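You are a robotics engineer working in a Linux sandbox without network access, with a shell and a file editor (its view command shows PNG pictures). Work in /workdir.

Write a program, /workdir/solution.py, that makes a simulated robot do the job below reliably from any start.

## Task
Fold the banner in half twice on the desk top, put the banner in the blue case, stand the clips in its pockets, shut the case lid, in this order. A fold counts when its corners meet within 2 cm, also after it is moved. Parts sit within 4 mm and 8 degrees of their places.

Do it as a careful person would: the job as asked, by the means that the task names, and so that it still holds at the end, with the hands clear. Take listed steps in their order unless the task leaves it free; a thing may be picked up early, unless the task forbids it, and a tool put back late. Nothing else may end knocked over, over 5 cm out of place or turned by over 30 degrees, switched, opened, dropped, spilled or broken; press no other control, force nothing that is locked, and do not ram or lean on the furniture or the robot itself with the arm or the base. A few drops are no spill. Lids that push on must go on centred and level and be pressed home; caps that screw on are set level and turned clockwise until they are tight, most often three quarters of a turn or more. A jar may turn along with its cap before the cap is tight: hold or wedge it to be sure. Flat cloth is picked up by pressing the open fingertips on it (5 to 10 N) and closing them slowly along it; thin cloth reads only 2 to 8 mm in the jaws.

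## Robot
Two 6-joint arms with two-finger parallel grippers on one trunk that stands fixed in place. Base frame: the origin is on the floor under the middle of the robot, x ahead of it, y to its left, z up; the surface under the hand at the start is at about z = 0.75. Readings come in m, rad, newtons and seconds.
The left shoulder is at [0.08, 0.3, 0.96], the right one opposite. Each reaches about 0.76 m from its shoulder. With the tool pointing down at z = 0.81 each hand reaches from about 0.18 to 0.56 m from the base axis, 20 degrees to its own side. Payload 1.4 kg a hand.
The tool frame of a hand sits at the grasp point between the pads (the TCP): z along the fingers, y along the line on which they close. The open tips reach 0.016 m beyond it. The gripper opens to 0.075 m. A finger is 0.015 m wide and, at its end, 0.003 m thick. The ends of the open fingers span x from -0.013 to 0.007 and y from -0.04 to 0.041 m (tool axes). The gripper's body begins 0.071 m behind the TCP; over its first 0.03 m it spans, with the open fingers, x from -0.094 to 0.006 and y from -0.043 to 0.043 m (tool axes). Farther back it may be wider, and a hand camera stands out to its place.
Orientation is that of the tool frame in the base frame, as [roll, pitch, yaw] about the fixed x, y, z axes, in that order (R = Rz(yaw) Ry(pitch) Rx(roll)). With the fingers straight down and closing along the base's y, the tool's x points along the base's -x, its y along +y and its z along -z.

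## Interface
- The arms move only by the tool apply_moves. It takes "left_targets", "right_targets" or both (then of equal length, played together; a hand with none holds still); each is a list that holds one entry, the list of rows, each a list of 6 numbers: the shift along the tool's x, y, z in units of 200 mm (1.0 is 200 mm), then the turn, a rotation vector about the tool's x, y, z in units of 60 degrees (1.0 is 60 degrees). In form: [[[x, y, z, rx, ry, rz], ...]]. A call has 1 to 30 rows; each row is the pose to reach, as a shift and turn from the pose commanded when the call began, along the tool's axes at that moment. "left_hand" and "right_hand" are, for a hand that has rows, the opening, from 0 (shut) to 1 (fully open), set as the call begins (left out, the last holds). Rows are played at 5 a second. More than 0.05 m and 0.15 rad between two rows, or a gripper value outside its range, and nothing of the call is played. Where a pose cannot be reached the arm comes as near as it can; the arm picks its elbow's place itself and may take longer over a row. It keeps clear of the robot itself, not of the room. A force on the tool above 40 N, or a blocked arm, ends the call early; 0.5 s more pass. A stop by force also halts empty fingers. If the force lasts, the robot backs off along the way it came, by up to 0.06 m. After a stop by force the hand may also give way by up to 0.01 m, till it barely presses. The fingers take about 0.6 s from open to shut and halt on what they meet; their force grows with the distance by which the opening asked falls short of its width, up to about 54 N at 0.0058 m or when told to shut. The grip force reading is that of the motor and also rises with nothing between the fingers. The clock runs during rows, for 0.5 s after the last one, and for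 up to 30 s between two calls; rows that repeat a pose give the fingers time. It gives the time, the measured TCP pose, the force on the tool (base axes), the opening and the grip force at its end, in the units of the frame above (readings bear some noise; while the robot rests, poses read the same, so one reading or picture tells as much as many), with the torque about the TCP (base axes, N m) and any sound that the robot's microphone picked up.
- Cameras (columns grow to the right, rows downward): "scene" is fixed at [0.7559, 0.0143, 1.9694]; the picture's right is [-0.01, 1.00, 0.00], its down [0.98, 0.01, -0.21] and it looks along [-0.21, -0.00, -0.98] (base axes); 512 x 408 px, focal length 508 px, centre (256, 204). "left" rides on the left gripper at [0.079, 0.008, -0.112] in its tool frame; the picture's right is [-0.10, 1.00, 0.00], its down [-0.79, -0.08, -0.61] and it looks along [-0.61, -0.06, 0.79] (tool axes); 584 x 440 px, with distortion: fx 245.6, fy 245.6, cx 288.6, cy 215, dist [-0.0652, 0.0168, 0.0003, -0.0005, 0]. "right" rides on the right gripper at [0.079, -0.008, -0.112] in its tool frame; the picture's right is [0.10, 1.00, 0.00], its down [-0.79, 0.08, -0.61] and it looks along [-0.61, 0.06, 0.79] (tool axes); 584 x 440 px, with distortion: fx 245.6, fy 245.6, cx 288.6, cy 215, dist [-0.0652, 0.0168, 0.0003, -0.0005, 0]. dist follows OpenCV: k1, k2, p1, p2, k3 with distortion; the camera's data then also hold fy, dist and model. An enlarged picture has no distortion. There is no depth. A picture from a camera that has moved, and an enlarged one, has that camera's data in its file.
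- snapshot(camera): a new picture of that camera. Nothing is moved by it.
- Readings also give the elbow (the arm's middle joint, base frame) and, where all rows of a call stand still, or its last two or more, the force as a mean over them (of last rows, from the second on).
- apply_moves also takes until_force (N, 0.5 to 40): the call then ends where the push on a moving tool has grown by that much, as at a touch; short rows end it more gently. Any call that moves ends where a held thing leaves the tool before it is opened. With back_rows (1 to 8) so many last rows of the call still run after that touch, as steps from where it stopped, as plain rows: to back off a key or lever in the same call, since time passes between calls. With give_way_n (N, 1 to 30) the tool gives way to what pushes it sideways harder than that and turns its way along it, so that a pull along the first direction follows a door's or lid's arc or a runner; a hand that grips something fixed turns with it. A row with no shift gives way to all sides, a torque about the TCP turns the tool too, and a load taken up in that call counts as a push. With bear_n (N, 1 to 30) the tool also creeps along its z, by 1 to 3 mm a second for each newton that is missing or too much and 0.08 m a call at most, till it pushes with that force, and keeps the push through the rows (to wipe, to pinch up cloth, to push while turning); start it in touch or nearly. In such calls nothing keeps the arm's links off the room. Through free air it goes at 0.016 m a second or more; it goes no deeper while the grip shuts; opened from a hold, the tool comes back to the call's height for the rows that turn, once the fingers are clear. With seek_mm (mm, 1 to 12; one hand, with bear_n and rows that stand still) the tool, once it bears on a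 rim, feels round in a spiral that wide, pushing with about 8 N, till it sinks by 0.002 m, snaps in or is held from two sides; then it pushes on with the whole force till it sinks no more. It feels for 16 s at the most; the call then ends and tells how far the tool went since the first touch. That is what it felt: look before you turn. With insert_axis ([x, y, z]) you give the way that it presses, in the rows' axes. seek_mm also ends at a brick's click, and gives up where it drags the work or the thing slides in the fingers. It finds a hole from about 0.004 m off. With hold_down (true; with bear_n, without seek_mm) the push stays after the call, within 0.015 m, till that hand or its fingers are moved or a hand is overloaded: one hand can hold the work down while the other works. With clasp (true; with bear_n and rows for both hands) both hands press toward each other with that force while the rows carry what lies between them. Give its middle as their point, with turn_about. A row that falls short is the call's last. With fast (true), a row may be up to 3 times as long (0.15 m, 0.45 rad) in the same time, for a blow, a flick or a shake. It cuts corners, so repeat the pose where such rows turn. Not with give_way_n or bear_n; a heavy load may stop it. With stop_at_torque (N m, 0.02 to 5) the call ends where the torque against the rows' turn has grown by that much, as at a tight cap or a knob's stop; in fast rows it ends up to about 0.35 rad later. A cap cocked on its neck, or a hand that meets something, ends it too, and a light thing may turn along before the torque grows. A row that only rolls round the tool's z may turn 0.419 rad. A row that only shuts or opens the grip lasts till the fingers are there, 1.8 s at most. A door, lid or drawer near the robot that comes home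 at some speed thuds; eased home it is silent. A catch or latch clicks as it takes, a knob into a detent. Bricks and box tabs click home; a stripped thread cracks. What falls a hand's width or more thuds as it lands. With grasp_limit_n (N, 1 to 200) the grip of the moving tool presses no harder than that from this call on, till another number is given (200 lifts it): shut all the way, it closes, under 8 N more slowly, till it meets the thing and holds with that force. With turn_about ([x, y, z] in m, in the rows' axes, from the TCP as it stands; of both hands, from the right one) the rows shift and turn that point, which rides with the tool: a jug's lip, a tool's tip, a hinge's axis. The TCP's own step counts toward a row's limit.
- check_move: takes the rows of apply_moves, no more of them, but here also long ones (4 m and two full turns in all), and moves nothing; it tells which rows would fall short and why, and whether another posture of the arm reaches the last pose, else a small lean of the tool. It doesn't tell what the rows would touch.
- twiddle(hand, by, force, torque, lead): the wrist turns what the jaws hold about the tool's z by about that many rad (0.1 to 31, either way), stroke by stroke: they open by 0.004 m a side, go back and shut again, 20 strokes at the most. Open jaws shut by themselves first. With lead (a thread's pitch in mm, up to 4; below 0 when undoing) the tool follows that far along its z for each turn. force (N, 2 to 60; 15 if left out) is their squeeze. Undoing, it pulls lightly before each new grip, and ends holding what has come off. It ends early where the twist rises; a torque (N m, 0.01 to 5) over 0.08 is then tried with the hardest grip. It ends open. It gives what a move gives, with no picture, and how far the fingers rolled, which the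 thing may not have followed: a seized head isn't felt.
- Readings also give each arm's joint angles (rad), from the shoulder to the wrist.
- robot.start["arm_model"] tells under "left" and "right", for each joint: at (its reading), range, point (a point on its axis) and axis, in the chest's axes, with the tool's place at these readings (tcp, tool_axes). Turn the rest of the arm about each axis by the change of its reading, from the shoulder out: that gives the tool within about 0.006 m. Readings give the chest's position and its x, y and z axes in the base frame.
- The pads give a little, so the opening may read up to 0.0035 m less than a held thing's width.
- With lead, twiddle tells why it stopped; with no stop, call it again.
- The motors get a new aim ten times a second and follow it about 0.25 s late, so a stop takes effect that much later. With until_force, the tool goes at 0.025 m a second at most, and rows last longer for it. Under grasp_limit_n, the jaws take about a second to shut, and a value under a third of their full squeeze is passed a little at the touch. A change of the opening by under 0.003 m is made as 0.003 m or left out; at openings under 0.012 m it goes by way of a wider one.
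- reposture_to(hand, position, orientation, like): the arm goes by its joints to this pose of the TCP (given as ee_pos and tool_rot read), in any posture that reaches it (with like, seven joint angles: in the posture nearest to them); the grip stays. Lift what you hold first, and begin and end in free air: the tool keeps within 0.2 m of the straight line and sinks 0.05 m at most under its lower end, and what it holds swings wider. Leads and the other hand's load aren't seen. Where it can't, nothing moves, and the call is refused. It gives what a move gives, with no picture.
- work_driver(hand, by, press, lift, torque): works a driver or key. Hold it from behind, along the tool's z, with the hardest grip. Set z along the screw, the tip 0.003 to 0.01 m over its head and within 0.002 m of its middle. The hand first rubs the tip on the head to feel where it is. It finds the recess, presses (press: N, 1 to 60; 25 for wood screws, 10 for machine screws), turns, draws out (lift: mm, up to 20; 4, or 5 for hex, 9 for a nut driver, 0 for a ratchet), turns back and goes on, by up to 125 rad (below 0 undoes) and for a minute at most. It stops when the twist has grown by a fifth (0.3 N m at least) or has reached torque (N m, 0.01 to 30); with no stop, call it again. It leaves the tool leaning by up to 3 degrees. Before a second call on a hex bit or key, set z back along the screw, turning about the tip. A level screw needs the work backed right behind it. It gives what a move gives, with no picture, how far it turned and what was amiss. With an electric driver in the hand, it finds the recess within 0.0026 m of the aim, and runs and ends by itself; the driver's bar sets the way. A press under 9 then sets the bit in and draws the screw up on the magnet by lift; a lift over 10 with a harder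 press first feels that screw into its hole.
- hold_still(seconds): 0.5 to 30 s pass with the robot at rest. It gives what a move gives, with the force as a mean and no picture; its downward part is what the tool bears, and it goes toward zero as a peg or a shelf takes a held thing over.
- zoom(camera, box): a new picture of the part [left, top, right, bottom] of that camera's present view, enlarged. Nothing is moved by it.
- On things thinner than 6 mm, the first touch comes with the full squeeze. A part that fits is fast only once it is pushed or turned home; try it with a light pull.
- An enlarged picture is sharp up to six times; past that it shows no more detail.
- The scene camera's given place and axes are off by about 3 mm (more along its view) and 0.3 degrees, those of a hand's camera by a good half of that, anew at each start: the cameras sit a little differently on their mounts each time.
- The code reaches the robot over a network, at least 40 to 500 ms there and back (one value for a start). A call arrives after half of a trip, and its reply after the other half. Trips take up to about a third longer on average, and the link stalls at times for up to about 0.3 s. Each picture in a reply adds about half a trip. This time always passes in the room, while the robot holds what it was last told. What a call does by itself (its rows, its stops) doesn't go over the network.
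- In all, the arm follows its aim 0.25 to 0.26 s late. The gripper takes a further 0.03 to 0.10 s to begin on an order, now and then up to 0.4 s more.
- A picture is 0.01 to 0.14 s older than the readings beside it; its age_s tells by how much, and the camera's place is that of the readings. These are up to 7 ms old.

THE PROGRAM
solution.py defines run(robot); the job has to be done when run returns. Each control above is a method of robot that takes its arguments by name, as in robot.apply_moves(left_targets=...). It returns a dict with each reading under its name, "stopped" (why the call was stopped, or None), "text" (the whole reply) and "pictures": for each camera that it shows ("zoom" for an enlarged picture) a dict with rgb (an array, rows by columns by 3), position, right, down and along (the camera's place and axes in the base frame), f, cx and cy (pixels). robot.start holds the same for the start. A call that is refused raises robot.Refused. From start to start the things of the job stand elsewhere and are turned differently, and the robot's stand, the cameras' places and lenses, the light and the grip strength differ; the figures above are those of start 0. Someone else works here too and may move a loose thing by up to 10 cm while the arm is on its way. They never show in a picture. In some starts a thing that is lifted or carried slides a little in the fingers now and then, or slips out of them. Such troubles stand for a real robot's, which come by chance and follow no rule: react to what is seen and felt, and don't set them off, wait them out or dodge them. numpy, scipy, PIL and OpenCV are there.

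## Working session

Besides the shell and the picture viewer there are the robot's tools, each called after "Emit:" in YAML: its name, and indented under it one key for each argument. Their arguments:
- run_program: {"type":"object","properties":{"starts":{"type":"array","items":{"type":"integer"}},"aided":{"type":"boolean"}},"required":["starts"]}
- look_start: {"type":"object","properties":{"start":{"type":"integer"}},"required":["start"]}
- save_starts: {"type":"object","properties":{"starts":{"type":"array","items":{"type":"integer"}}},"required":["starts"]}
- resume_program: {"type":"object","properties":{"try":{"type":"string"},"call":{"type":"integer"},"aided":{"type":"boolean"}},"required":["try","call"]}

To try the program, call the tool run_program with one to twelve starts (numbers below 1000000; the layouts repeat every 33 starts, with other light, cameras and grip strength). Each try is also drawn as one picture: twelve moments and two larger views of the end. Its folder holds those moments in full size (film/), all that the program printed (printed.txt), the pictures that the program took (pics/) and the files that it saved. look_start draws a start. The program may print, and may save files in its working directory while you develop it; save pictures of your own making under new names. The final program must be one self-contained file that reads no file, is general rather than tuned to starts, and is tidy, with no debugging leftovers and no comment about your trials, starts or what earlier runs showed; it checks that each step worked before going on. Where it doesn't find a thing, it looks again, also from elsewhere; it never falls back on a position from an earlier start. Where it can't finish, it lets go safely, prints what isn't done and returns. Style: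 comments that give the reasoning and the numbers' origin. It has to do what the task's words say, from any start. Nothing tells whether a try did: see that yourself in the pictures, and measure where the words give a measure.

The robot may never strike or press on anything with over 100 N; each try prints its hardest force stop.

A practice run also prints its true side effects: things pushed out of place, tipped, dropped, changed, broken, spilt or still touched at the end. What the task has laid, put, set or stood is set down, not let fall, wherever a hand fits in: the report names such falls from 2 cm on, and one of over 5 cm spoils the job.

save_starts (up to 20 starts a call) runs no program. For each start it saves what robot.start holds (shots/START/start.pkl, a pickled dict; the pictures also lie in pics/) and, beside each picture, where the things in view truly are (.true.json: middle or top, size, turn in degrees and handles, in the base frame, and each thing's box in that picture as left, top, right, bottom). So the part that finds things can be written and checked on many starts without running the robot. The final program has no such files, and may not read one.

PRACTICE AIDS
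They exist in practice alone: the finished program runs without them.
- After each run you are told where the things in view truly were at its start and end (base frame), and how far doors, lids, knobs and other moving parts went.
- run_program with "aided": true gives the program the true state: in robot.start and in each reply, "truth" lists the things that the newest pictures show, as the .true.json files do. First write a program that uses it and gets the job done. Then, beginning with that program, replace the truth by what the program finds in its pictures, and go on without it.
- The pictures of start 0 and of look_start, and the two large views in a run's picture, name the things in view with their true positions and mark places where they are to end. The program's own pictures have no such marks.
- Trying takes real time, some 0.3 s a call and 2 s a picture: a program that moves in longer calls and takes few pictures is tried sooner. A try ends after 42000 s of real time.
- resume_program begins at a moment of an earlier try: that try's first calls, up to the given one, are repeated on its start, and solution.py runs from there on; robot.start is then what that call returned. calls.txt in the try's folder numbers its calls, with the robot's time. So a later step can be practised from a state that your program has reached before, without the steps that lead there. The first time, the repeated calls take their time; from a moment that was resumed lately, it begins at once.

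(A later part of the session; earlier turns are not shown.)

```bash
cd /workdir; cat src/55_spread.py src/60_fold.py src/65_stow.py
```

```text
# ---------------------------------------------------------------------------------------------
# Spreading the banner out
# ---------------------------------------------------------------------------------------------

DIAGONAL = np.hypot(LONG, SHORT)
GRIP_INSET = 0.02  # a pinched corner is held about this far in
DROPS = {LONG: SHORT - GRIP_INSET, DIAGONAL: LONG * SHORT / DIAGONAL}
APEX_ASIDE = (LONG**2 - SHORT**2) / (2 * DIAGONAL)  # of the free corners from the diagonal's middle
BEAM_X = 0.163  # the front of the beam that carries the arms


def length_held(span):
    """Which of the banner's lengths is taken to lie between hands that have it taut this far apart."""
    return DIAGONAL if span > LONG - 0.01 else LONG


class Spreader(ClothHands):
    """Opens the heap out: by a corner, then by the diagonal, then by a long side.

    Each time the banner is hung and laid down again, the part that hung lowest trails behind, smooth and easy to take.
    """

    def take_any(self, view):
        """Pinch the tip that is most like a corner. Returns the hand that holds it, or None."""
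        def unlikeness(tip):
            return tip.angle - 5 * norm(tip.place - view.middle)

        tips = sorted(view.tips, key=unlikeness)[:4] + [view.tip_toward([-1, side]) for side in (-1, 0, 1)]
        choices = [choice for tip, hand in product(tips, HANDS) for choice in self.pinch_choices(hand, tip, ON_HEAP)[:1]]
        # A tip that has been tried in vain gives way to another.
        pinch = min(choices, default=None, key=lambda choice: unlikeness(choice.tip) + 0.3 * choice.cost + 0.3 * (choice.hand == "right")
                    + sum(norm(choice.tip.place - place) < 0.03 for place in self.tried))
        if pinch is None:
            raise Trouble("the banner is out of reach")
        self.tried.append(pinch.tip.place)
        return pinch.hand if self.pinch([pinch]) else None

    def take_trailing(self, hand, expected):
        """Pinch the corner that trails about there, while the other hand keeps its hold. Returns whether that worked."""
        other = self.arms.aim[OTHER[hand]]

        def unlikeness(tip):
            return 10 * norm(tip.place - expected.place) + abs(wrap(bearing(tip.inward) - bearing(expected.inward))) + max(tip.angle - 1.7, 0)

        def tip_in(view):
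            dbg_view(view, self)
            tips = view.tips + [view.tip_toward(-expected.inward)] if view.found else []
            return min((tip for tip in tips if view.seen[tip.index] and unlikeness(tip) < 2.4), key=unlikeness, default=None)

        self.park([hand])
        tip = tip_in(self.eyes.banner())
        if tip is None:
            # The arm that holds may hide it from the scene camera.
            above = at(np.maximum(expected.place - [0.03, 0], [0.29, -1]), 0.2)
            hovers = [upright(hand, above, outward(hand, above) + twist) for twist in (0, 0.4, -0.4, 0.8, -0.8)]
            hover = max(hovers, key=lambda pose: round(min(between_arms({hand: pose, OTHER[hand]: other}), 2 * ARM_ROOM), 2))
            if not self.travel({hand: hover}, {hand: FULL_GAP}, 0.12, wait=2):
                tip = tip_in(self.eyes.banner_near(hand, expected.place, LAYER, 0.22))
        if tip is None:
            return False
        log('trailing', hand[0], 'exp', mm(expected.place), 'off', mm(tip.place - expected.place), 'from holder', mm(norm(tip.place - other[0][:2])), round(unlikeness(tip), 1))
        choices = [choice for choice in self.pinch_choices(hand, tip, ON_TIP)[:40] if all(
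            between_arms({hand: choice.pose(rise), OTHER[hand]: other}) > ARM_ROOM for rise in (0, 0.1))]
        return bool(choices) and self.pinch(choices[:1])

    def take_tail(self, holder):
        """Hung by any point, the banner's lowest point is a corner: lay that down sideways for the other hand to take."""
        arms, way = self.arms, np.array([0.0, SIDE[holder]])
        # Clear of the case, and where one hand can hold it high and the other reach it.
        beside = self.case.place[1]
        y = max(beside + 0.19, -0.13) if holder == "left" else np.clip(beside + 0.4, 0.03, 0.22)
        place = np.array([max(self.edge + 0.12, 0.36), y])

        def station(point, height, lean=0.0):
            # Leaning the way it goes, the hand leaves room over the tail.
            axes = turn(np.append(across(way), 0) * lean) @ tool(outward(holder, point))
            return fingertips_at(holder, at(point, height), axes)

        midway = (fingertips(arms.aim[holder])[:2] + place + 0.1 * way) / 2
        if arms.go(holder, station(midway, 0.3), station(place, 0.53), speed=0.3, wait=2):
            return False
        if not self.shake({holder: np.append(SWING * way, -0.03)}):
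            return False
        dbg_hung(self, 'single', holder)
        path = [station(place + along * way, height, lean) for along, height, lean in ((0.1, 0.42, 0), (0.26, 0.28, 0.3), (0.38, 0.2, 0.6))]
        if arms.go(holder, *path, speed=0.3) or not self.holds(holder):
            return False
        return self.take_trailing(OTHER[holder], Tip.square(place + 0.04 * way, way))

    def hanging_lane(self):
        """Where the banner can hang and be shaken clear of the case and of the robot."""
        return Lane([max(self.edge + 0.07, 0.31), max(self.case.place[1] + 0.39, 0.0)], 0.0)

    def stretch(self, span):
        """Lift the banner with both hands, this far apart, and draw it taut. Returns the grasp, or None."""
        arms, lane = self.arms, self.hanging_lane()
        slant = bearing(arms.aim["left"][0] - arms.aim["right"][0]) - np.pi / 2
        # Hands that point nearly along their arms take least room; a twisted grip does no harm at this stage.
        axes = {hand: tool(np.clip(wrap(yaw_of(arms.aim[hand][1]) - slant) + 0.4 * SIDE[hand], -0.7, 0.7) - 0.4 * SIDE[hand])
                for hand in HANDS}

        def grasp(span):
            return Grasp(axes, {hand: SIDE[hand] * span / 2 for hand in HANDS}, DROPS[length_held(span)])

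        if not self.hang(grasp(span), lane):
            return None
        # The arms are soft: where the hands no longer follow, the cloth is taut.
        while span < DIAGONAL and span - self.span() < 0.022:
            span += 0.025
            if not self.carry([grasp(span).poses(lane, -HANG_BACK, DROPS[LONG] + 0.06)], 0.1):
                return None
        log('taut', mm(self.span() - 0.008)); dbg_hung(self, 'taut')
        return grasp(self.span() - 0.008)

    def leave_to(self, holder):
        """The other hand lets go of the hanging banner."""
        self.arms.grip({OTHER[holder]: 0.05})
        self.park([OTHER[holder]])

    def take_diagonal(self, holder):
        """Each hand in turn takes the lowest corner, till the two hold opposite ones.

        Returns the grasp, or None, and the hand that took its corner last.
        """
        # Good holds on the diagonal measured 0.46 to 0.49 m; in the end a worse one will do.
        for least in (0.45, 0.44, 0.41, 0.0):
            grasp = self.take_tail(holder) and self.stretch(0.33)
            if not grasp or grasp.span > least:
                return grasp, OTHER[holder]
            holder = OTHER[holder]
            self.leave_to(holder)

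    def ease_when_flat(self, lane):
        """What it costs to smooth the banner and to take it for the first fold where it lies in a lane."""
        corners = [tip for ahead in (0, SHORT) for tip in lane.corners(ahead, LONG)]
        strokes = [self.pinch_choices(hand, tip, FULL_GAP, STROKE)[:1] for hand, tip in zip(2 * HANDS, corners)]
        return 0.3 * sum(map(pinching_cost, strokes)) + pinching_cost(self.best_pair([lane.sides(SHORT / 2, LONG)], ON_FLAT, PLEAT))

    def plan_lay(self, grasp):
        """The best lane in which to lay the banner down, away from the robot."""
        held, backs = length_held(grasp.span), (0.035, 0.06, 0.085)
        if held == LONG and self.flat_lane:
            return self.flat_lane
        lanes = self.lanes((LONG, LONG) if held == LONG else (0, grasp.span), grasp.drop, [0.0], backs)
        lane, cost = self.best_lane(grasp, lanes, [(grasp.drop, 0.012)], self.ease_when_flat if held == LONG else lambda lane: 0)
        log('lane', mm(lane.origin), round(lane.slant, 2), 'cost', round(cost, 1))
        self.flat_lane = lane if held == LONG else self.flat_lane
        return lane

    def lay(self, grasp):
        """Shake the banner and lay it down. Returns the lane, or None.

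        Its lower edge goes down between the robot and the desk and is drawn up over the desk's edge,
        which opens corners that are bent under.
        """
        lane, drop = self.plan_lay(grasp), grasp.drop
        aloft = Lane([self.hanging_lane().origin[0], lane.origin[1]], 0.0)
        if not (self.carry([grasp.poses(aloft, -HANG_BACK, drop + 0.07)]) and self.shake_out(aloft)):
            return None
        dbg_hung(self, 'shaken')
        brink = self.edge - lane.origin[0]
        gap = brink - min((self.edge - BEAM_X) * 0.6, 0.05)
        stations = [(gap, drop - 0.08), (brink + 0.05, drop - 0.11), (0.6 * drop, 0.07), (drop - 0.035, 0.03), (drop, 0.012)]
        laid = (self.carry([grasp.poses(lane, gap, drop + 0.04)], 0.12, wait=5)
                and self.carry([grasp.poses(lane, *station) for station in stations], [0.12, 0.12, 0.15, 0.12, 0.08]))
        return lane if laid else None

    def lay_by_long_side(self, grasp, keeper):
        """Till the hands hold a long side, the keeper keeps its corner and the other hand takes a new one."""
        for _ in range(3):
            if grasp and grasp.span < self.least_long:
                self.leave_to(keeper)
                grasp, keeper = self.take_diagonal(keeper)
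            lane = grasp and self.lay(grasp)
            if not lane:
                break
            if length_held(grasp.span) == LONG:
                self.release(dict.fromkeys(HANDS, 0.6 * lane.ahead), 0.05)
                break
            keeper = OTHER[keeper]
            self.release({keeper: 0.6 * lane.ahead}, 0.05)
            grasp = self.take_trailing(keeper, Tip.square(lane.point(0, SIDE[keeper] * APEX_ASIDE), lane.ahead)) and self.stretch(0.27)
        self.let_go()

    def near_corners(self, view):
        """The best pinches at two tips that may well be the ends of a long side, or None."""
        tips = [view.tip_toward([-1.0, 0.8 * side]) for side in (1, -1)]
        apart = norm(tips[0].place - tips[1].place)
        log('near', mm([tip.place for tip in tips]), mm(apart), [round(np.degrees(tip.angle)) for tip in tips], 'A', round(view.area, 3))
        return (dbg_kind(self, tips, view) or self.best_pair([tips], ON_TIP)) if LONG - 0.1 < apart < LONG + 0.02 and view.area > 0.55 * LONG * SHORT else None

    def stroke(self, strokes):
        """A pinch in reverse: the inner fingertip holds the cloth down while the outer one slides out over its edge."""
        self.park([hand for hand in HANDS if hand not in [stroke.hand for stroke in strokes]])
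        stopped = (self.travel({p.hand: p.pose(0.045, shut=1) for p in strokes}, {p.hand: 0 for p in strokes}, 0.1, wait=1)
                   or self.press(strokes, 0.014, 1.0) or self.slide_fingers(strokes, (0.75, 0.5, 0.25, 0)))
        self.arms.follow({p.hand: [raised(self.arms.aim[p.hand], 0.06)] for p in strokes}, 0.15)
        return stopped

    def smooth(self, sheet):
        """Stroke out the corners, and the places of the far edge, that are curled up or folded over."""
        def short_of(tip):
            # What is folded over reaches as far in as it is lacking; the stroke starts before that.
            lack = sheet.view.lack(tip.place)
            tip.place = tip.place + np.clip(2 * lack - 0.053, -0.008, 0.035) * tip.inward
            return lack > 0.006

        rows = [sheet.corners(SHORT, LONG), [sheet.ends(SHORT, side * LONG / 6)[0] for side in (1, -1)], sheet.corners(0, LONG)]
        for tips in rows:
            tips = list(filter(short_of, tips))
            both = len(tips) == 2 and self.best_pair([tips], FULL_GAP, STROKE, -1)
            singles = [[choice for hand in HANDS for choice in self.pinch_choices(hand, tip, FULL_GAP, STROKE, -1)[:1]] for tip in tips]
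            for strokes in [both] if both else [[min(choices, key=lambda choice: choice.cost)] for choices in singles if choices]:
                log('stroke', [(p.hand[0], mm(p.tip.place), round(np.degrees(p.yaw)), p.tilt) for p in strokes])
                self.stroke(strokes)

    @staticmethod
    def is_flat(sheet):
        """Whether the banner shows its whole size and four square corners; a turned-in corner lacks 14 mm or more."""
        return sheet.cut < 0.009 and np.abs([sheet.depth - SHORT, sheet.width - LONG]).max() < 0.012

    def spread(self, rounds, make_room):
        """Returns the sheet once the banner lies flat with a long side toward the robot, or None."""
        repeats, self.tried = 0, []
        for _ in range(rounds):
            view = self.look(); self.least_long = SHORT + 0.01
            pair = repeats < 4 and self.near_corners(view)
            repeats = repeats + 1 if pair else 0
            log('ROUND', 'edge' if pair else 'diagonal')
            if pair:
                self.lay_by_long_side(self.pinch(pair) and self.stretch(norm(pair[0].anchor - pair[1].anchor) - 0.02), "right")
            else:
                holder = self.take_any(self.look() if make_room() else view)
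                self.lay_by_long_side(*(self.take_diagonal(holder) if holder else (None, None)))
            for again in (True, True, False):
                sheet = Sheet(self.look(), 0.0); sheet = dbg_sheet(self, sheet, again)
                if self.is_flat(sheet):
                    return sheet
                if not again or sheet.view.area < 0.8 * LONG * SHORT or sheet.width < LONG - 0.03:
                    break
                self.smooth(sheet)
        return None
# ---------------------------------------------------------------------------------------------
# Folding
# ---------------------------------------------------------------------------------------------

OVERDRAW = 0.03  # the folded banner is drawn on by this much once it lies, which pulls it straight


def draping(drop):
    """Ahead and height from the hang till the crease is down. The lower edges graze the desk, so they trail instead of tucking under."""
    return [(-0.05 - OVERDRAW, drop + 0.03), (-0.01 - OVERDRAW, drop - 0.015), (0.5 * drop, 0.45 * drop), (drop - 0.015, 0.025), (drop, 0.012)]


class Folder(Spreader):
    """Each fold: pinch a pleat on its line and lift it, so that both halves hang down alike, then lay them down.

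    The corners are never gripped: they hang free and trail side by side.
    """

    def fold_once(self, sheet):
        """Long side onto long side, with a hand at each end of the crease. Returns the strip if the corners meet, else None."""
        pinches = self.best_pair([sheet.sides(SHORT / 2, sheet.width)], ON_FLAT, PLEAT)
        if pinches and self.pinch(pinches, flat=True):
            grasp = Grasp.of(pinches, (SHORT - ON_FLAT) / 2)
            stations = draping(grasp.drop)
            lanes = self.lanes((LONG, LONG), SHORT / 2, [0.0], (0.07, 0.1, 0.13))
            lane = self.best_lane(grasp, lanes, [stations[-1], stations[0]], lambda lane: 3 * norm(lane.origin - sheet.origin))[0]
            log('plan', [(mm(p.tip.place), round(np.degrees(p.yaw)), p.tilt) for p in pinches], mm(lane.origin))
            if (self.hang(grasp, Lane(lane.point(-0.015), lane.slant)) and (dbg_halves(self, 'hung', lane) or
                    self.shake_out(lane, 0.05, self.beats)) and self.carry([grasp.poses(lane, *station) for station in stations], 0.1)):
                self.release(dict.fromkeys(HANDS, lane.ahead), 0.04)
        self.let_go()
        strip = Sheet(self.look(), 0.0)
        return strip if dbg_fold(self, 1, strip) else None

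    def packet_pinch(self, tip):
        """The right hand's best pinch at the middle of the packet's side, with the packet to the fingers' left, or None."""
        return next((p for p in self.pinch_choices("right", tip, ON_PACKET, SCOOP, 4) if p.closing @ across(heading(p.yaw)) > 0), None)

    def plan_second_fold(self, strip):
        """The pinch at the strip's very middle, the lane to lay it in and the hand's poses there; or None."""
        tip = Tip.side(strip.point(strip.depth / 2 - PLEAT_INSET), strip.ahead)
        pinch = min((p for hand in HANDS for p in self.pinch_choices(hand, tip, ON_FLAT, MIDDLE, 2)), key=lambda p: p.cost, default=None)
        if pinch is None:
            return None

        def poses(lane):
            axes = tool(pinch.yaw + lane.slant + np.pi / 2 - strip.slant, pinch.tilt)
            return [fingertips_at(pinch.hand, at(lane.point(ahead), height), axes) for ahead, height in draping((LONG - ON_FLAT) / 2)]

        def cost(lane):
            path, onward = poses(lane), self.packet_pinch(lane.ends(LONG / 2)[0])
            lacks = [0.03 - self.case.clearance(pinch.hand, path[-1])] + [0.1 * (0.05 - joint_room(pinch.hand, *pose)) for pose in path]
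            return (lane.cost + 200 * np.maximum(lacks, 0).sum() + 3 * np.arccos(-path[-1][1][2, 2])
                    + pinching_cost(onward and [onward]) + 2 * abs(lane.point(LONG / 2)[0] - self.case.place[0]))

        lane = min(self.lanes((SHORT / 2, SHORT / 2), LONG / 2, (-np.pi / 2, -1.3, -1.05), (0.04, 0.08, 0.12)), key=cost)
        log('plan', pinch.hand, mm(tip.place), round(np.degrees(pinch.yaw)), pinch.tilt, mm(lane.origin), round(lane.slant, 2), round(cost(lane), 1))
        return pinch, lane, poses(lane)

    def fold_again(self, strip):
        """One end of the strip onto the other; it is narrow enough to hang straight from one hand.

        Returns the packet if the corners meet, else None.
        """
        arms, plan = self.arms, self.plan_second_fold(strip)
        if plan is None:
            return None
        pinch, lane, path = plan
        hand = pinch.hand
        if self.pinch([pinch], flat=True):
            lifted = fingertips_at(hand, at(pinch.anchor, LONG / 2 + 0.03), arms.aim[hand][1])
            if not (arms.go(hand, lifted, raised(path[0], 0.02), speed=0.12, wait=8) or dbg_single(self, hand, lane) or arms.go(hand, *path, speed=0.1)):
                self.release({hand: lane.ahead}, 0.04)
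        self.let_go()
        packet = Sheet(self.look(), lane.slant)
        return packet if dbg_fold(self, 2, packet) else None
# ---------------------------------------------------------------------------------------------
# Putting the banner in the case
# ---------------------------------------------------------------------------------------------

BAY_X = (DIVIDER_X[1] + CASE_INSIDE) / 2  # the middle of the banner's part of the case


class Stower(Folder):
    """Takes the packet by the middle of a short side, all layers together, and draws it into the case."""

    def stow(self, packet):
        """The packet's lane leads toward the case, with the crease ahead. Returns whether it is in."""
        self.locate_case()
        arms, case = self.arms, self.case
        pinch = self.packet_pinch(packet.ends(packet.depth)[0])
        log('STOW', pinch and (mm(pinch.tip.place), pinch.tilt))
        if pinch is None or not self.pinch([pinch]):
            return False
        dbg_hung(self, 'lifted')
        # Where the fingers are when the packet's middle is at the case's; the pinched loop is shorter by what it stands up.
        rest = LONG / 4 - (pinch.anchor - packet.origin) @ packet.ahead

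        def station(y, height):
            return fingertips_at("right", case.point([BAY_X, y, height]), yawed(case.yaw) @ turn([0.2, 0, 0]) @ tool(0, 0.25))

        start = case.local(at(pinch.anchor, 0))[1]
        path = [station(max(start - 0.04, 0.19), 0.08), station(0.14, 0.095), station(0.08, 0.09), station(0.02, 0.065), station(rest - 0.01, 0.055)]
        if arms.go("right", *path, speed=0.1, wait=1) or not self.holds("right"):
            return False
        dbg_hung(self, 'over')
        arms.go("right", station(rest, CASE_FLOOR + 0.012), speed=0.05)
        self.release({"right": -0.8 * across(heading(case.yaw))})
        self.park()
        return self.stowed()

    def stowed(self):
        """Whether the banner lies within the walls and clear of the pockets."""
        eyes = self.eyes
        self.locate_case()
        low, high = self.case.place - 0.2, self.case.place + [0.2, 0.3]
        view = BannerView(eyes.desk(low, high), low, high, 0.015)
        dbg_view(view, self)
        if not view.found:
            return False
        local = self.case.local(np.column_stack([view.line, np.zeros(len(view.line))]))
        log('STOWED x', mm([local[:, 0].min(), local[:, 0].max()]), 'y', mm([local[:, 1].min(), local[:, 1].max()]))
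        dbg_fold(self, 3, Lane([0, 0], 0))
        return local[:, 0].min() > DIVIDER_X[0] - 0.003 and np.abs(local[:, :2]).max() < CASE_HALF
```

```bash
cd /workdir; cat src/70_clips.py
```

```text
# ---------------------------------------------------------------------------------------------
# The clips
# ---------------------------------------------------------------------------------------------

CLIP_GRIP_HEIGHT = 0.016  # of the fingertips over the clip's foot: they stay above the pockets' frame
CLIP_HOVER = 0.045  # from here the hand camera sees all of the clip past the fingers
CLIP_PACE = 0.25  # a clip that slips out at this speed is too slow to topple
# A pocket leaves 1.2 mm a side and the arm hits a place to about 2 mm, so the clip goes in leaning, one corner first.
# Across and along the pocket: the lean, how far from the far walls the corner enters, how far past them the hand aims.
POCKET_LEAN, POCKET_ENTRY, POCKET_OVER = np.array([0.2, 0.16]), 0.005, np.array([0.007, 0.01])
POCKET_PRESS = 0.003  # the hand aims this far under what the clip rides on


class Hold:
    """A way for a hand to hold a clip: the hand's yaw and tilt, and the clip's yaw against the hand's."""

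    def __init__(self, hand, yaw, tilt, twist, opening):
        self.hand, self.yaw, self.tilt, self.twist, self.opening = hand, yaw, tilt, twist, opening
        self.high = 0.0  # how much higher than planned the fingers took it

    def pose(self, place, yaw, rise=0.0):
        """The hand's pose when the held clip stands at a place. Tilted fingers reach a little past its middle."""
        axes = tool(yaw, self.tilt)
        past, lower = (0.006 * self.tilt, 0.004) if self.tilt else (-0.003, 0.0)
        return at(place + past * heading(yaw), CLIP_GRIP_HEIGHT - lower + rise) - TIP * axes[:, 2], axes


class PocketView:
    """A pocket and the held clip as one picture shows both, so that the errors of arm and camera drop out.

    The seat is the shift of the clip's foot from the TCP and its turn, in the tool's axes.
    """

    def __init__(self, floor, axes, seat):
        self.floor, self.axes, self.seat = floor, axes, seat

    def foot(self, pose):
        """Where the clip's foot is against the pocket's floor when the hand has this pose."""
        return (pose[0] + pose[1] @ self.seat[:3] - self.floor) @ self.axes

    def pose(self, yaw, shift, height, lean=(0, 0)):
        """The hand's pose with the clip's foot this far from the pocket's floor, and its top leaning that way."""
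        axes = self.axes @ turn(np.append(across(lean), 0)) @ tool(yaw) @ turn(-self.seat[3:])
        return self.floor + self.axes @ np.append(shift, height) - axes @ self.seat[:3], axes


class ClipHands(Crew):
    """Picks clips up, moves them about the desk and stands them in the pockets."""

    def __init__(self, arms, eyes):
        super().__init__(arms, eyes)
        self.others, self.outline = [], np.zeros((0, 2))  # the clips and the banner that a hand has to keep off

    def survey(self, count):
        """The clips on the desk; if the scene camera shows fewer than so many, the hands' cameras look too."""
        self.park()
        clips = self.eyes.clips()
        for camera in self.other_views() if len(clips) < count else ():
            clips += [new for new in self.eyes.clips(camera)
                      if new.match > 0.6 and all(norm(new.place - clip.place) > 0.035 for clip in clips)]
            if len(clips) >= count:
                break
        return clips

    def room(self, hand, pose, opening):
        """How far fingers, gripper and camera stay from the case and from what lies on the desk, taken as 35 mm high."""
        fingers = [[x, side * (opening / 2 + 0.006), 0.008, 0.007] for side in (-1, 1) for x in (-0.008, 0.003)]
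        spheres = np.vstack([fingers, HAND_SPHERES[[0, 1, 2, 3, 8, 9]]])
        middles = pose[0] + spheres[:, :3] @ pose[1].T
        things = np.vstack([self.outline] + [other.solid().edges()[0][:, :2] for other in self.others])
        level = np.linalg.norm(middles[:, None, :2] - things, axis=-1).min(1, initial=1)
        gaps = np.hypot(level, np.maximum(middles[:, 2] - DESK_Z - 0.035, 0)) - spheres[:, 3]
        return min(gaps.min(), self.case.clearance(hand, pose), off_trunk(hand, pose))

    def hold_for(self, hand, clip, then=None):
        """The best way to take a clip, with which the hand can also stand it at the place then; None if there is none.

        The right hand takes it as the pockets need it: upright and across its width.
        """
        out, best, least = outward(hand, clip.place), None, np.inf
        ways = product(range(4), (0, -0.25, 0.25, -0.5, 0.5), np.arange(0, 0.91, 0.1))
        for quarter, off, tilt in ways if hand == "left" else product((0, 2), [0], [0]):
            yaw = out + wrap(clip.yaw + quarter * np.pi / 2 + off - out)
            cost = 1.2 * (quarter % 2) + 4 * abs(off) + 2 * tilt + 0.3 * abs(yaw - out)
            if cost > least or abs(yaw - out) > MOST_TWIST:
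                continue
            width = 2 * (CLIP_HALF[0] * abs(np.sin(yaw - clip.yaw)) + CLIP_HALF[1] * abs(np.cos(yaw - clip.yaw)))
            hold = Hold(hand, yaw, tilt, quarter * np.pi / 2, width + (0.01 if clip.foot > 0 else 0.018))
            poses = [hold.pose(clip.place, yaw)] + ([] if then is None else [hold.pose(then, outward(hand, then))])
            if min(joint_room(hand, *pose, elbow=0) for pose in poses) > 0.05:
                cost += 200 * max(0.0, 0.008 - self.room(hand, poses[0], hold.opening)) - 4 * min(joint_room(hand, *poses[0]) - 0.1, 0)
                if cost < least:
                    best, least = hold, cost
        return best

    def sight(self, hand, clip):
        """The clip nearest to an expected one as the hand's camera shows it, or None."""
        camera = self.eyes.from_hand(hand)
        patches = [patch for patch in orange_patches(camera) if norm(patch[0] - clip.place) < 0.15]
        if not patches:
            return None
        seen = fit_clip(camera, *min(patches, key=lambda patch: norm(patch[0] - clip.place)), clip.foot, 0.005)
        log('sight', hand[0], mm(seen.place - clip.place), round(np.degrees(seen.yaw)), 'foot', mm(seen.foot), round(seen.match, 2))
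        return seen if seen.match > 0.45 else None

    def pick(self, hand, clip, then=None):
        """Returns the hold, or None if the clip wasn't got. It may have been moved meanwhile, so the hand looks first."""
        arms = self.arms
        for _ in range(3):
            self.others = [other for other in self.others if norm(other.place - clip.place) > 0.022]
            hold = self.hold_for(hand, clip, then)
            if hold is None:
                return None
            self.travel({hand: within_reach(hand, hold.pose(clip.place, hold.yaw, CLIP_HOVER))}, {hand: hold.opening}, wait=1)
            seen = self.sight(hand, clip)
            if seen is None:
                return None
            turned = wrap(seen.yaw - clip.yaw, np.pi)
            if norm(seen.place - clip.place) < 0.02 and abs(turned) < 0.25:
                break
            clip = Clip(*seen.place, seen.yaw, clip.foot)
        else:
            return None
        hold.yaw += turned
        arms.go(hand, within_reach(hand, hold.pose(seen.place, hold.yaw, seen.foot + 0.025)), speed=0.1, wait=1)
        lag = (arms.aim[hand][0] - arms.pose(hand)[0])[:2]
        arms.go(hand, hold.pose(seen.place + lag, hold.yaw, seen.foot), speed=0.06)
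        log('pick', hand[0], mm(seen.place), 'yaw', round(np.degrees(hold.yaw)), 'tilt', round(hold.tilt, 1), 'twist', round(hold.twist, 1), 'off', mm(arms.pose(hand)[0] - hold.pose(seen.place, hold.yaw, seen.foot)[0]))
        arms.grip({hand: 0.0}, grasp_limit_n=30)
        hold.high = arms.pose(hand)[0][2] - hold.pose(seen.place, hold.yaw, seen.foot)[0][2]
        log('gap', arms.gap(hand))
        if self.has_clip(hand):
            return hold
        arms.grip({hand: hold.opening})
        return None

    def has_clip(self, hand):
        return 0.019 < self.arms.gap(hand) < 0.05

    def put(self, hold, place, yaw):
        """Stand the held clip on the desk, with the hand at the given yaw. Returns whether it came along."""
        arms, hand = self.arms, hold.hand
        if self.travel({hand: within_reach(hand, hold.pose(place, yaw, 0.02))}, height=0.09, pace=CLIP_PACE):
            arms.grip({hand: 0.0})
        if not self.has_clip(hand):
            return False
        # Aiming a little into the desk, the soft arm makes sure that the clip stands before the fingers open.
        arms.go(hand, within_reach(hand, hold.pose(place, yaw, 0.012)), hold.pose(place, yaw, hold.high - 0.005), speed=[0.15, 0.05])
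        log('put', hand[0], mm(place), 'off', mm(arms.pose(hand)[0] - hold.pose(place, yaw, hold.high)[0]), arms.state[hand + '_force'])
        arms.grip({hand: hold.opening})
        arms.go(hand, within_reach(hand, hold.pose(place, yaw, 0.04)), speed=0.12)
        return True

    def clear_lane(self):
        """Move the clips that stand where the banner has to be spread into a row at the desk top's left end."""
        side, moved = self.eyes.first_case.place[1], False
        for _ in range(8):
            clips = self.survey(len(POCKET_YS))
            self.outline = self.eyes.banner().line[::5]
            inside = [clip for clip in clips if clip.place[1] < side + 0.72
                      and (clip.place[0] < self.edge + 0.4 or np.linalg.norm(self.outline - clip.place, axis=1).min(initial=1) < 0.05)]
            if not inside:
                break
            clip = max(inside, key=lambda clip: clip.place[1] - clip.place[0])
            self.others = [other for other in clips if other is not clip]
            spots = [np.array([self.edge + x, side + y]) for y in (0.785, 0.86) for x in np.arange(0.045, 0.34, 0.01)]
            spot = next(spot for spot in spots if all(norm(spot - other.place) > 0.068 for other in self.others))
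            hold = self.pick("left", clip, spot)
            if hold:
                self.put(hold, spot, outward("left", spot))
            moved = True
        self.outline = self.outline[:0]
        return moved

    def set_out(self, hold):
        """Stand the held clip where the right hand can take it upright. Returns it, or None if it was lost."""
        best, least = None, np.inf
        for x, y in product(np.arange(0.05, 0.3, 0.02), np.arange(0.21, 0.6, 0.02)):
            place = np.array([self.edge + x, self.case.place[1] + y])
            cost = max(norm(place - ARM_ROOT["right"]) - 0.42, 0) * 20 + norm(place - ARM_ROOT[hold.hand])
            if cost < least and all(norm(place - other.place) > 0.085 for other in self.others):
                # Its length is to point toward the right arm, as far as the hand's yaw allows.
                out = outward(hold.hand, place)
                yaw = out + np.clip(wrap(outward("right", place) + hold.twist - out, np.pi), hold.tilt - 1.3, 1.3 - hold.tilt)
                pose = hold.pose(place, yaw)
                if joint_room(hold.hand, *pose) > 0.1 and self.room(hold.hand, pose, hold.opening) > 0.01:
                    best, least = (place, yaw), cost
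        return Clip(*best[0], best[1] - hold.twist) if self.put(hold, *best) else None

    def view_pocket(self, pocket, seat):
        """What the right hand's camera shows of a pocket and the held clip, or None."""
        camera, (point, axes) = self.eyes.from_hand("right"), self.arms.pose("right")
        case = self.eyes.case_from("right", camera)
        if case is None:
            return None
        screen = CASE_BODY.placed(*case).as_screen()
        seat, _, match = fit_edges(lambda v: (CLIP.placed(point + axes @ v[:3], axes @ turn(v[3:]) @ POINTING_DOWN) + screen, camera),
                                   seat, [0.003, 0.002, 0.002, 0.01, 0.04, 0.01], orangeness(camera.rgb), (14, 7, 4, 3), camera.hidden)
        view = PocketView(case[0] + case[1] @ [POCKET_X, pocket, CASE_FLOOR], case[1], seat)
        log('  seat', (seat[:3] * 1000).round(1), np.degrees(seat[3:]).round(1), round(match, 2), 'off', mm(view.foot((point, axes))))
        dbg_pocket(self, pocket)
        return view if match > 0.35 else None

    def insert(self, hold, pocket, yaw):
        """Stand the clip that the right hand holds in a pocket; yaw is the hand's against the case. Returns whether it is in."""
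        arms = self.arms
        seat = np.array([-0.003, 0, TIP + CLIP_GRIP_HEIGHT + hold.high, 0, 0, 0])
        above = self.case.point([POCKET_X, pocket, seat[2] + CASE_RIM + 0.012]), tool(self.case.yaw + yaw)
        if self.travel({"right": above}, height=0.095, wait=1, pace=CLIP_PACE):
            return False
        view = self.view_pocket(pocket, seat)
        # Leaning away from the case's near wall and toward its middle keeps the fingers off the walls.
        way, half = np.array([1.0, -np.sign(pocket)]), np.array(CLIP_HALF[::-1])
        lean, entry, over = POCKET_LEAN * way, -POCKET_ENTRY * way, POCKET_OVER * way
        # The foot's heights at which the low corner is on the floor, level with the frame, and the high edges rest on the frame.
        down = half @ POCKET_LEAN
        level = down + FRAME_TOP - CASE_FLOOR
        deep, shallow = np.sort(level - (half + POCKET_HALF - POCKET_ENTRY) * POCKET_LEAN)
        # The low corner dips in; sliding on, it meets the pocket's two walls, and the high edges slip off the frame.
        steps = [(entry, shallow, lean), ([over[0], entry[1]], deep, lean), (over * [0.7, 1], deep - 0.002, lean),
                 (0.0012 * way, down, lean), (0 * way, 0, 0 * lean)]
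        for attempt in range(4):
            if view is None:
                return False
            if attempt:
                arms.go("right", view.pose(yaw, [0, 0], level + 0.015), speed=0.06)
            arms.go("right", view.pose(yaw, entry, level + 0.012, lean), view.pose(yaw, entry, level + 0.005, lean), speed=0.04, wait=1)
            view = self.view_pocket(pocket, view.seat)
            if view is None:
                return False
            lag = arms.aim["right"][0] - arms.pose("right")[0]
            for shift, height, leaning in steps:
                point, axes = view.pose(yaw, shift, height - POCKET_PRESS, leaning)
                if arms.go("right", (point + lag, axes), speed=0.025):
                    break
            log('  in', mm(view.foot(arms.pose("right"))), arms.state['right_force'])
            if self.has_clip("right") and view.foot(arms.pose("right"))[2] < 0.004:
                arms.grip({"right": 0.031})
                arms.go("right", raised(arms.aim["right"], 0.05), speed=0.08)
                dbg_seated(self, pocket)
                return True
        return False

    def stand_clips(self):
        """Each clip goes from the left hand over the desk to the right one, which alone reaches all pockets."""
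        for _ in range(12):
            self.park()
            self.locate_case()
            filled, astray = self.eyes.clips_at_case()
            # The hand faces the way that its wrist turns most easily, and has the filled pockets behind it.
            side = 1 if outward("right", self.case.point([POCKET_X, 0, 0])) > self.case.yaw else -1
            empty = [pocket for pocket in POCKET_YS[::side] if pocket not in filled]
            if not empty:
                return
            self.others = astray or self.survey(len(empty))
            if not self.others:
                raise Trouble("a clip is not to be seen")
            clip = min(self.others, key=lambda clip: norm(clip.place - ARM_ROOT["right"]))
            if not astray and norm(clip.place - ARM_ROOT["right"]) > 0.46:
                hold = self.pick("left", min(self.others, key=lambda clip: norm(clip.place - ARM_ROOT["left"])))
                clip = hold and self.set_out(hold)
                self.park()
            hold = clip and self.pick("right", clip)
            if hold and not self.insert(hold, empty[0], side * np.pi / 2) and self.has_clip("right"):
                self.set_out(hold)
        raise Trouble("not all clips would go into the pockets")
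```

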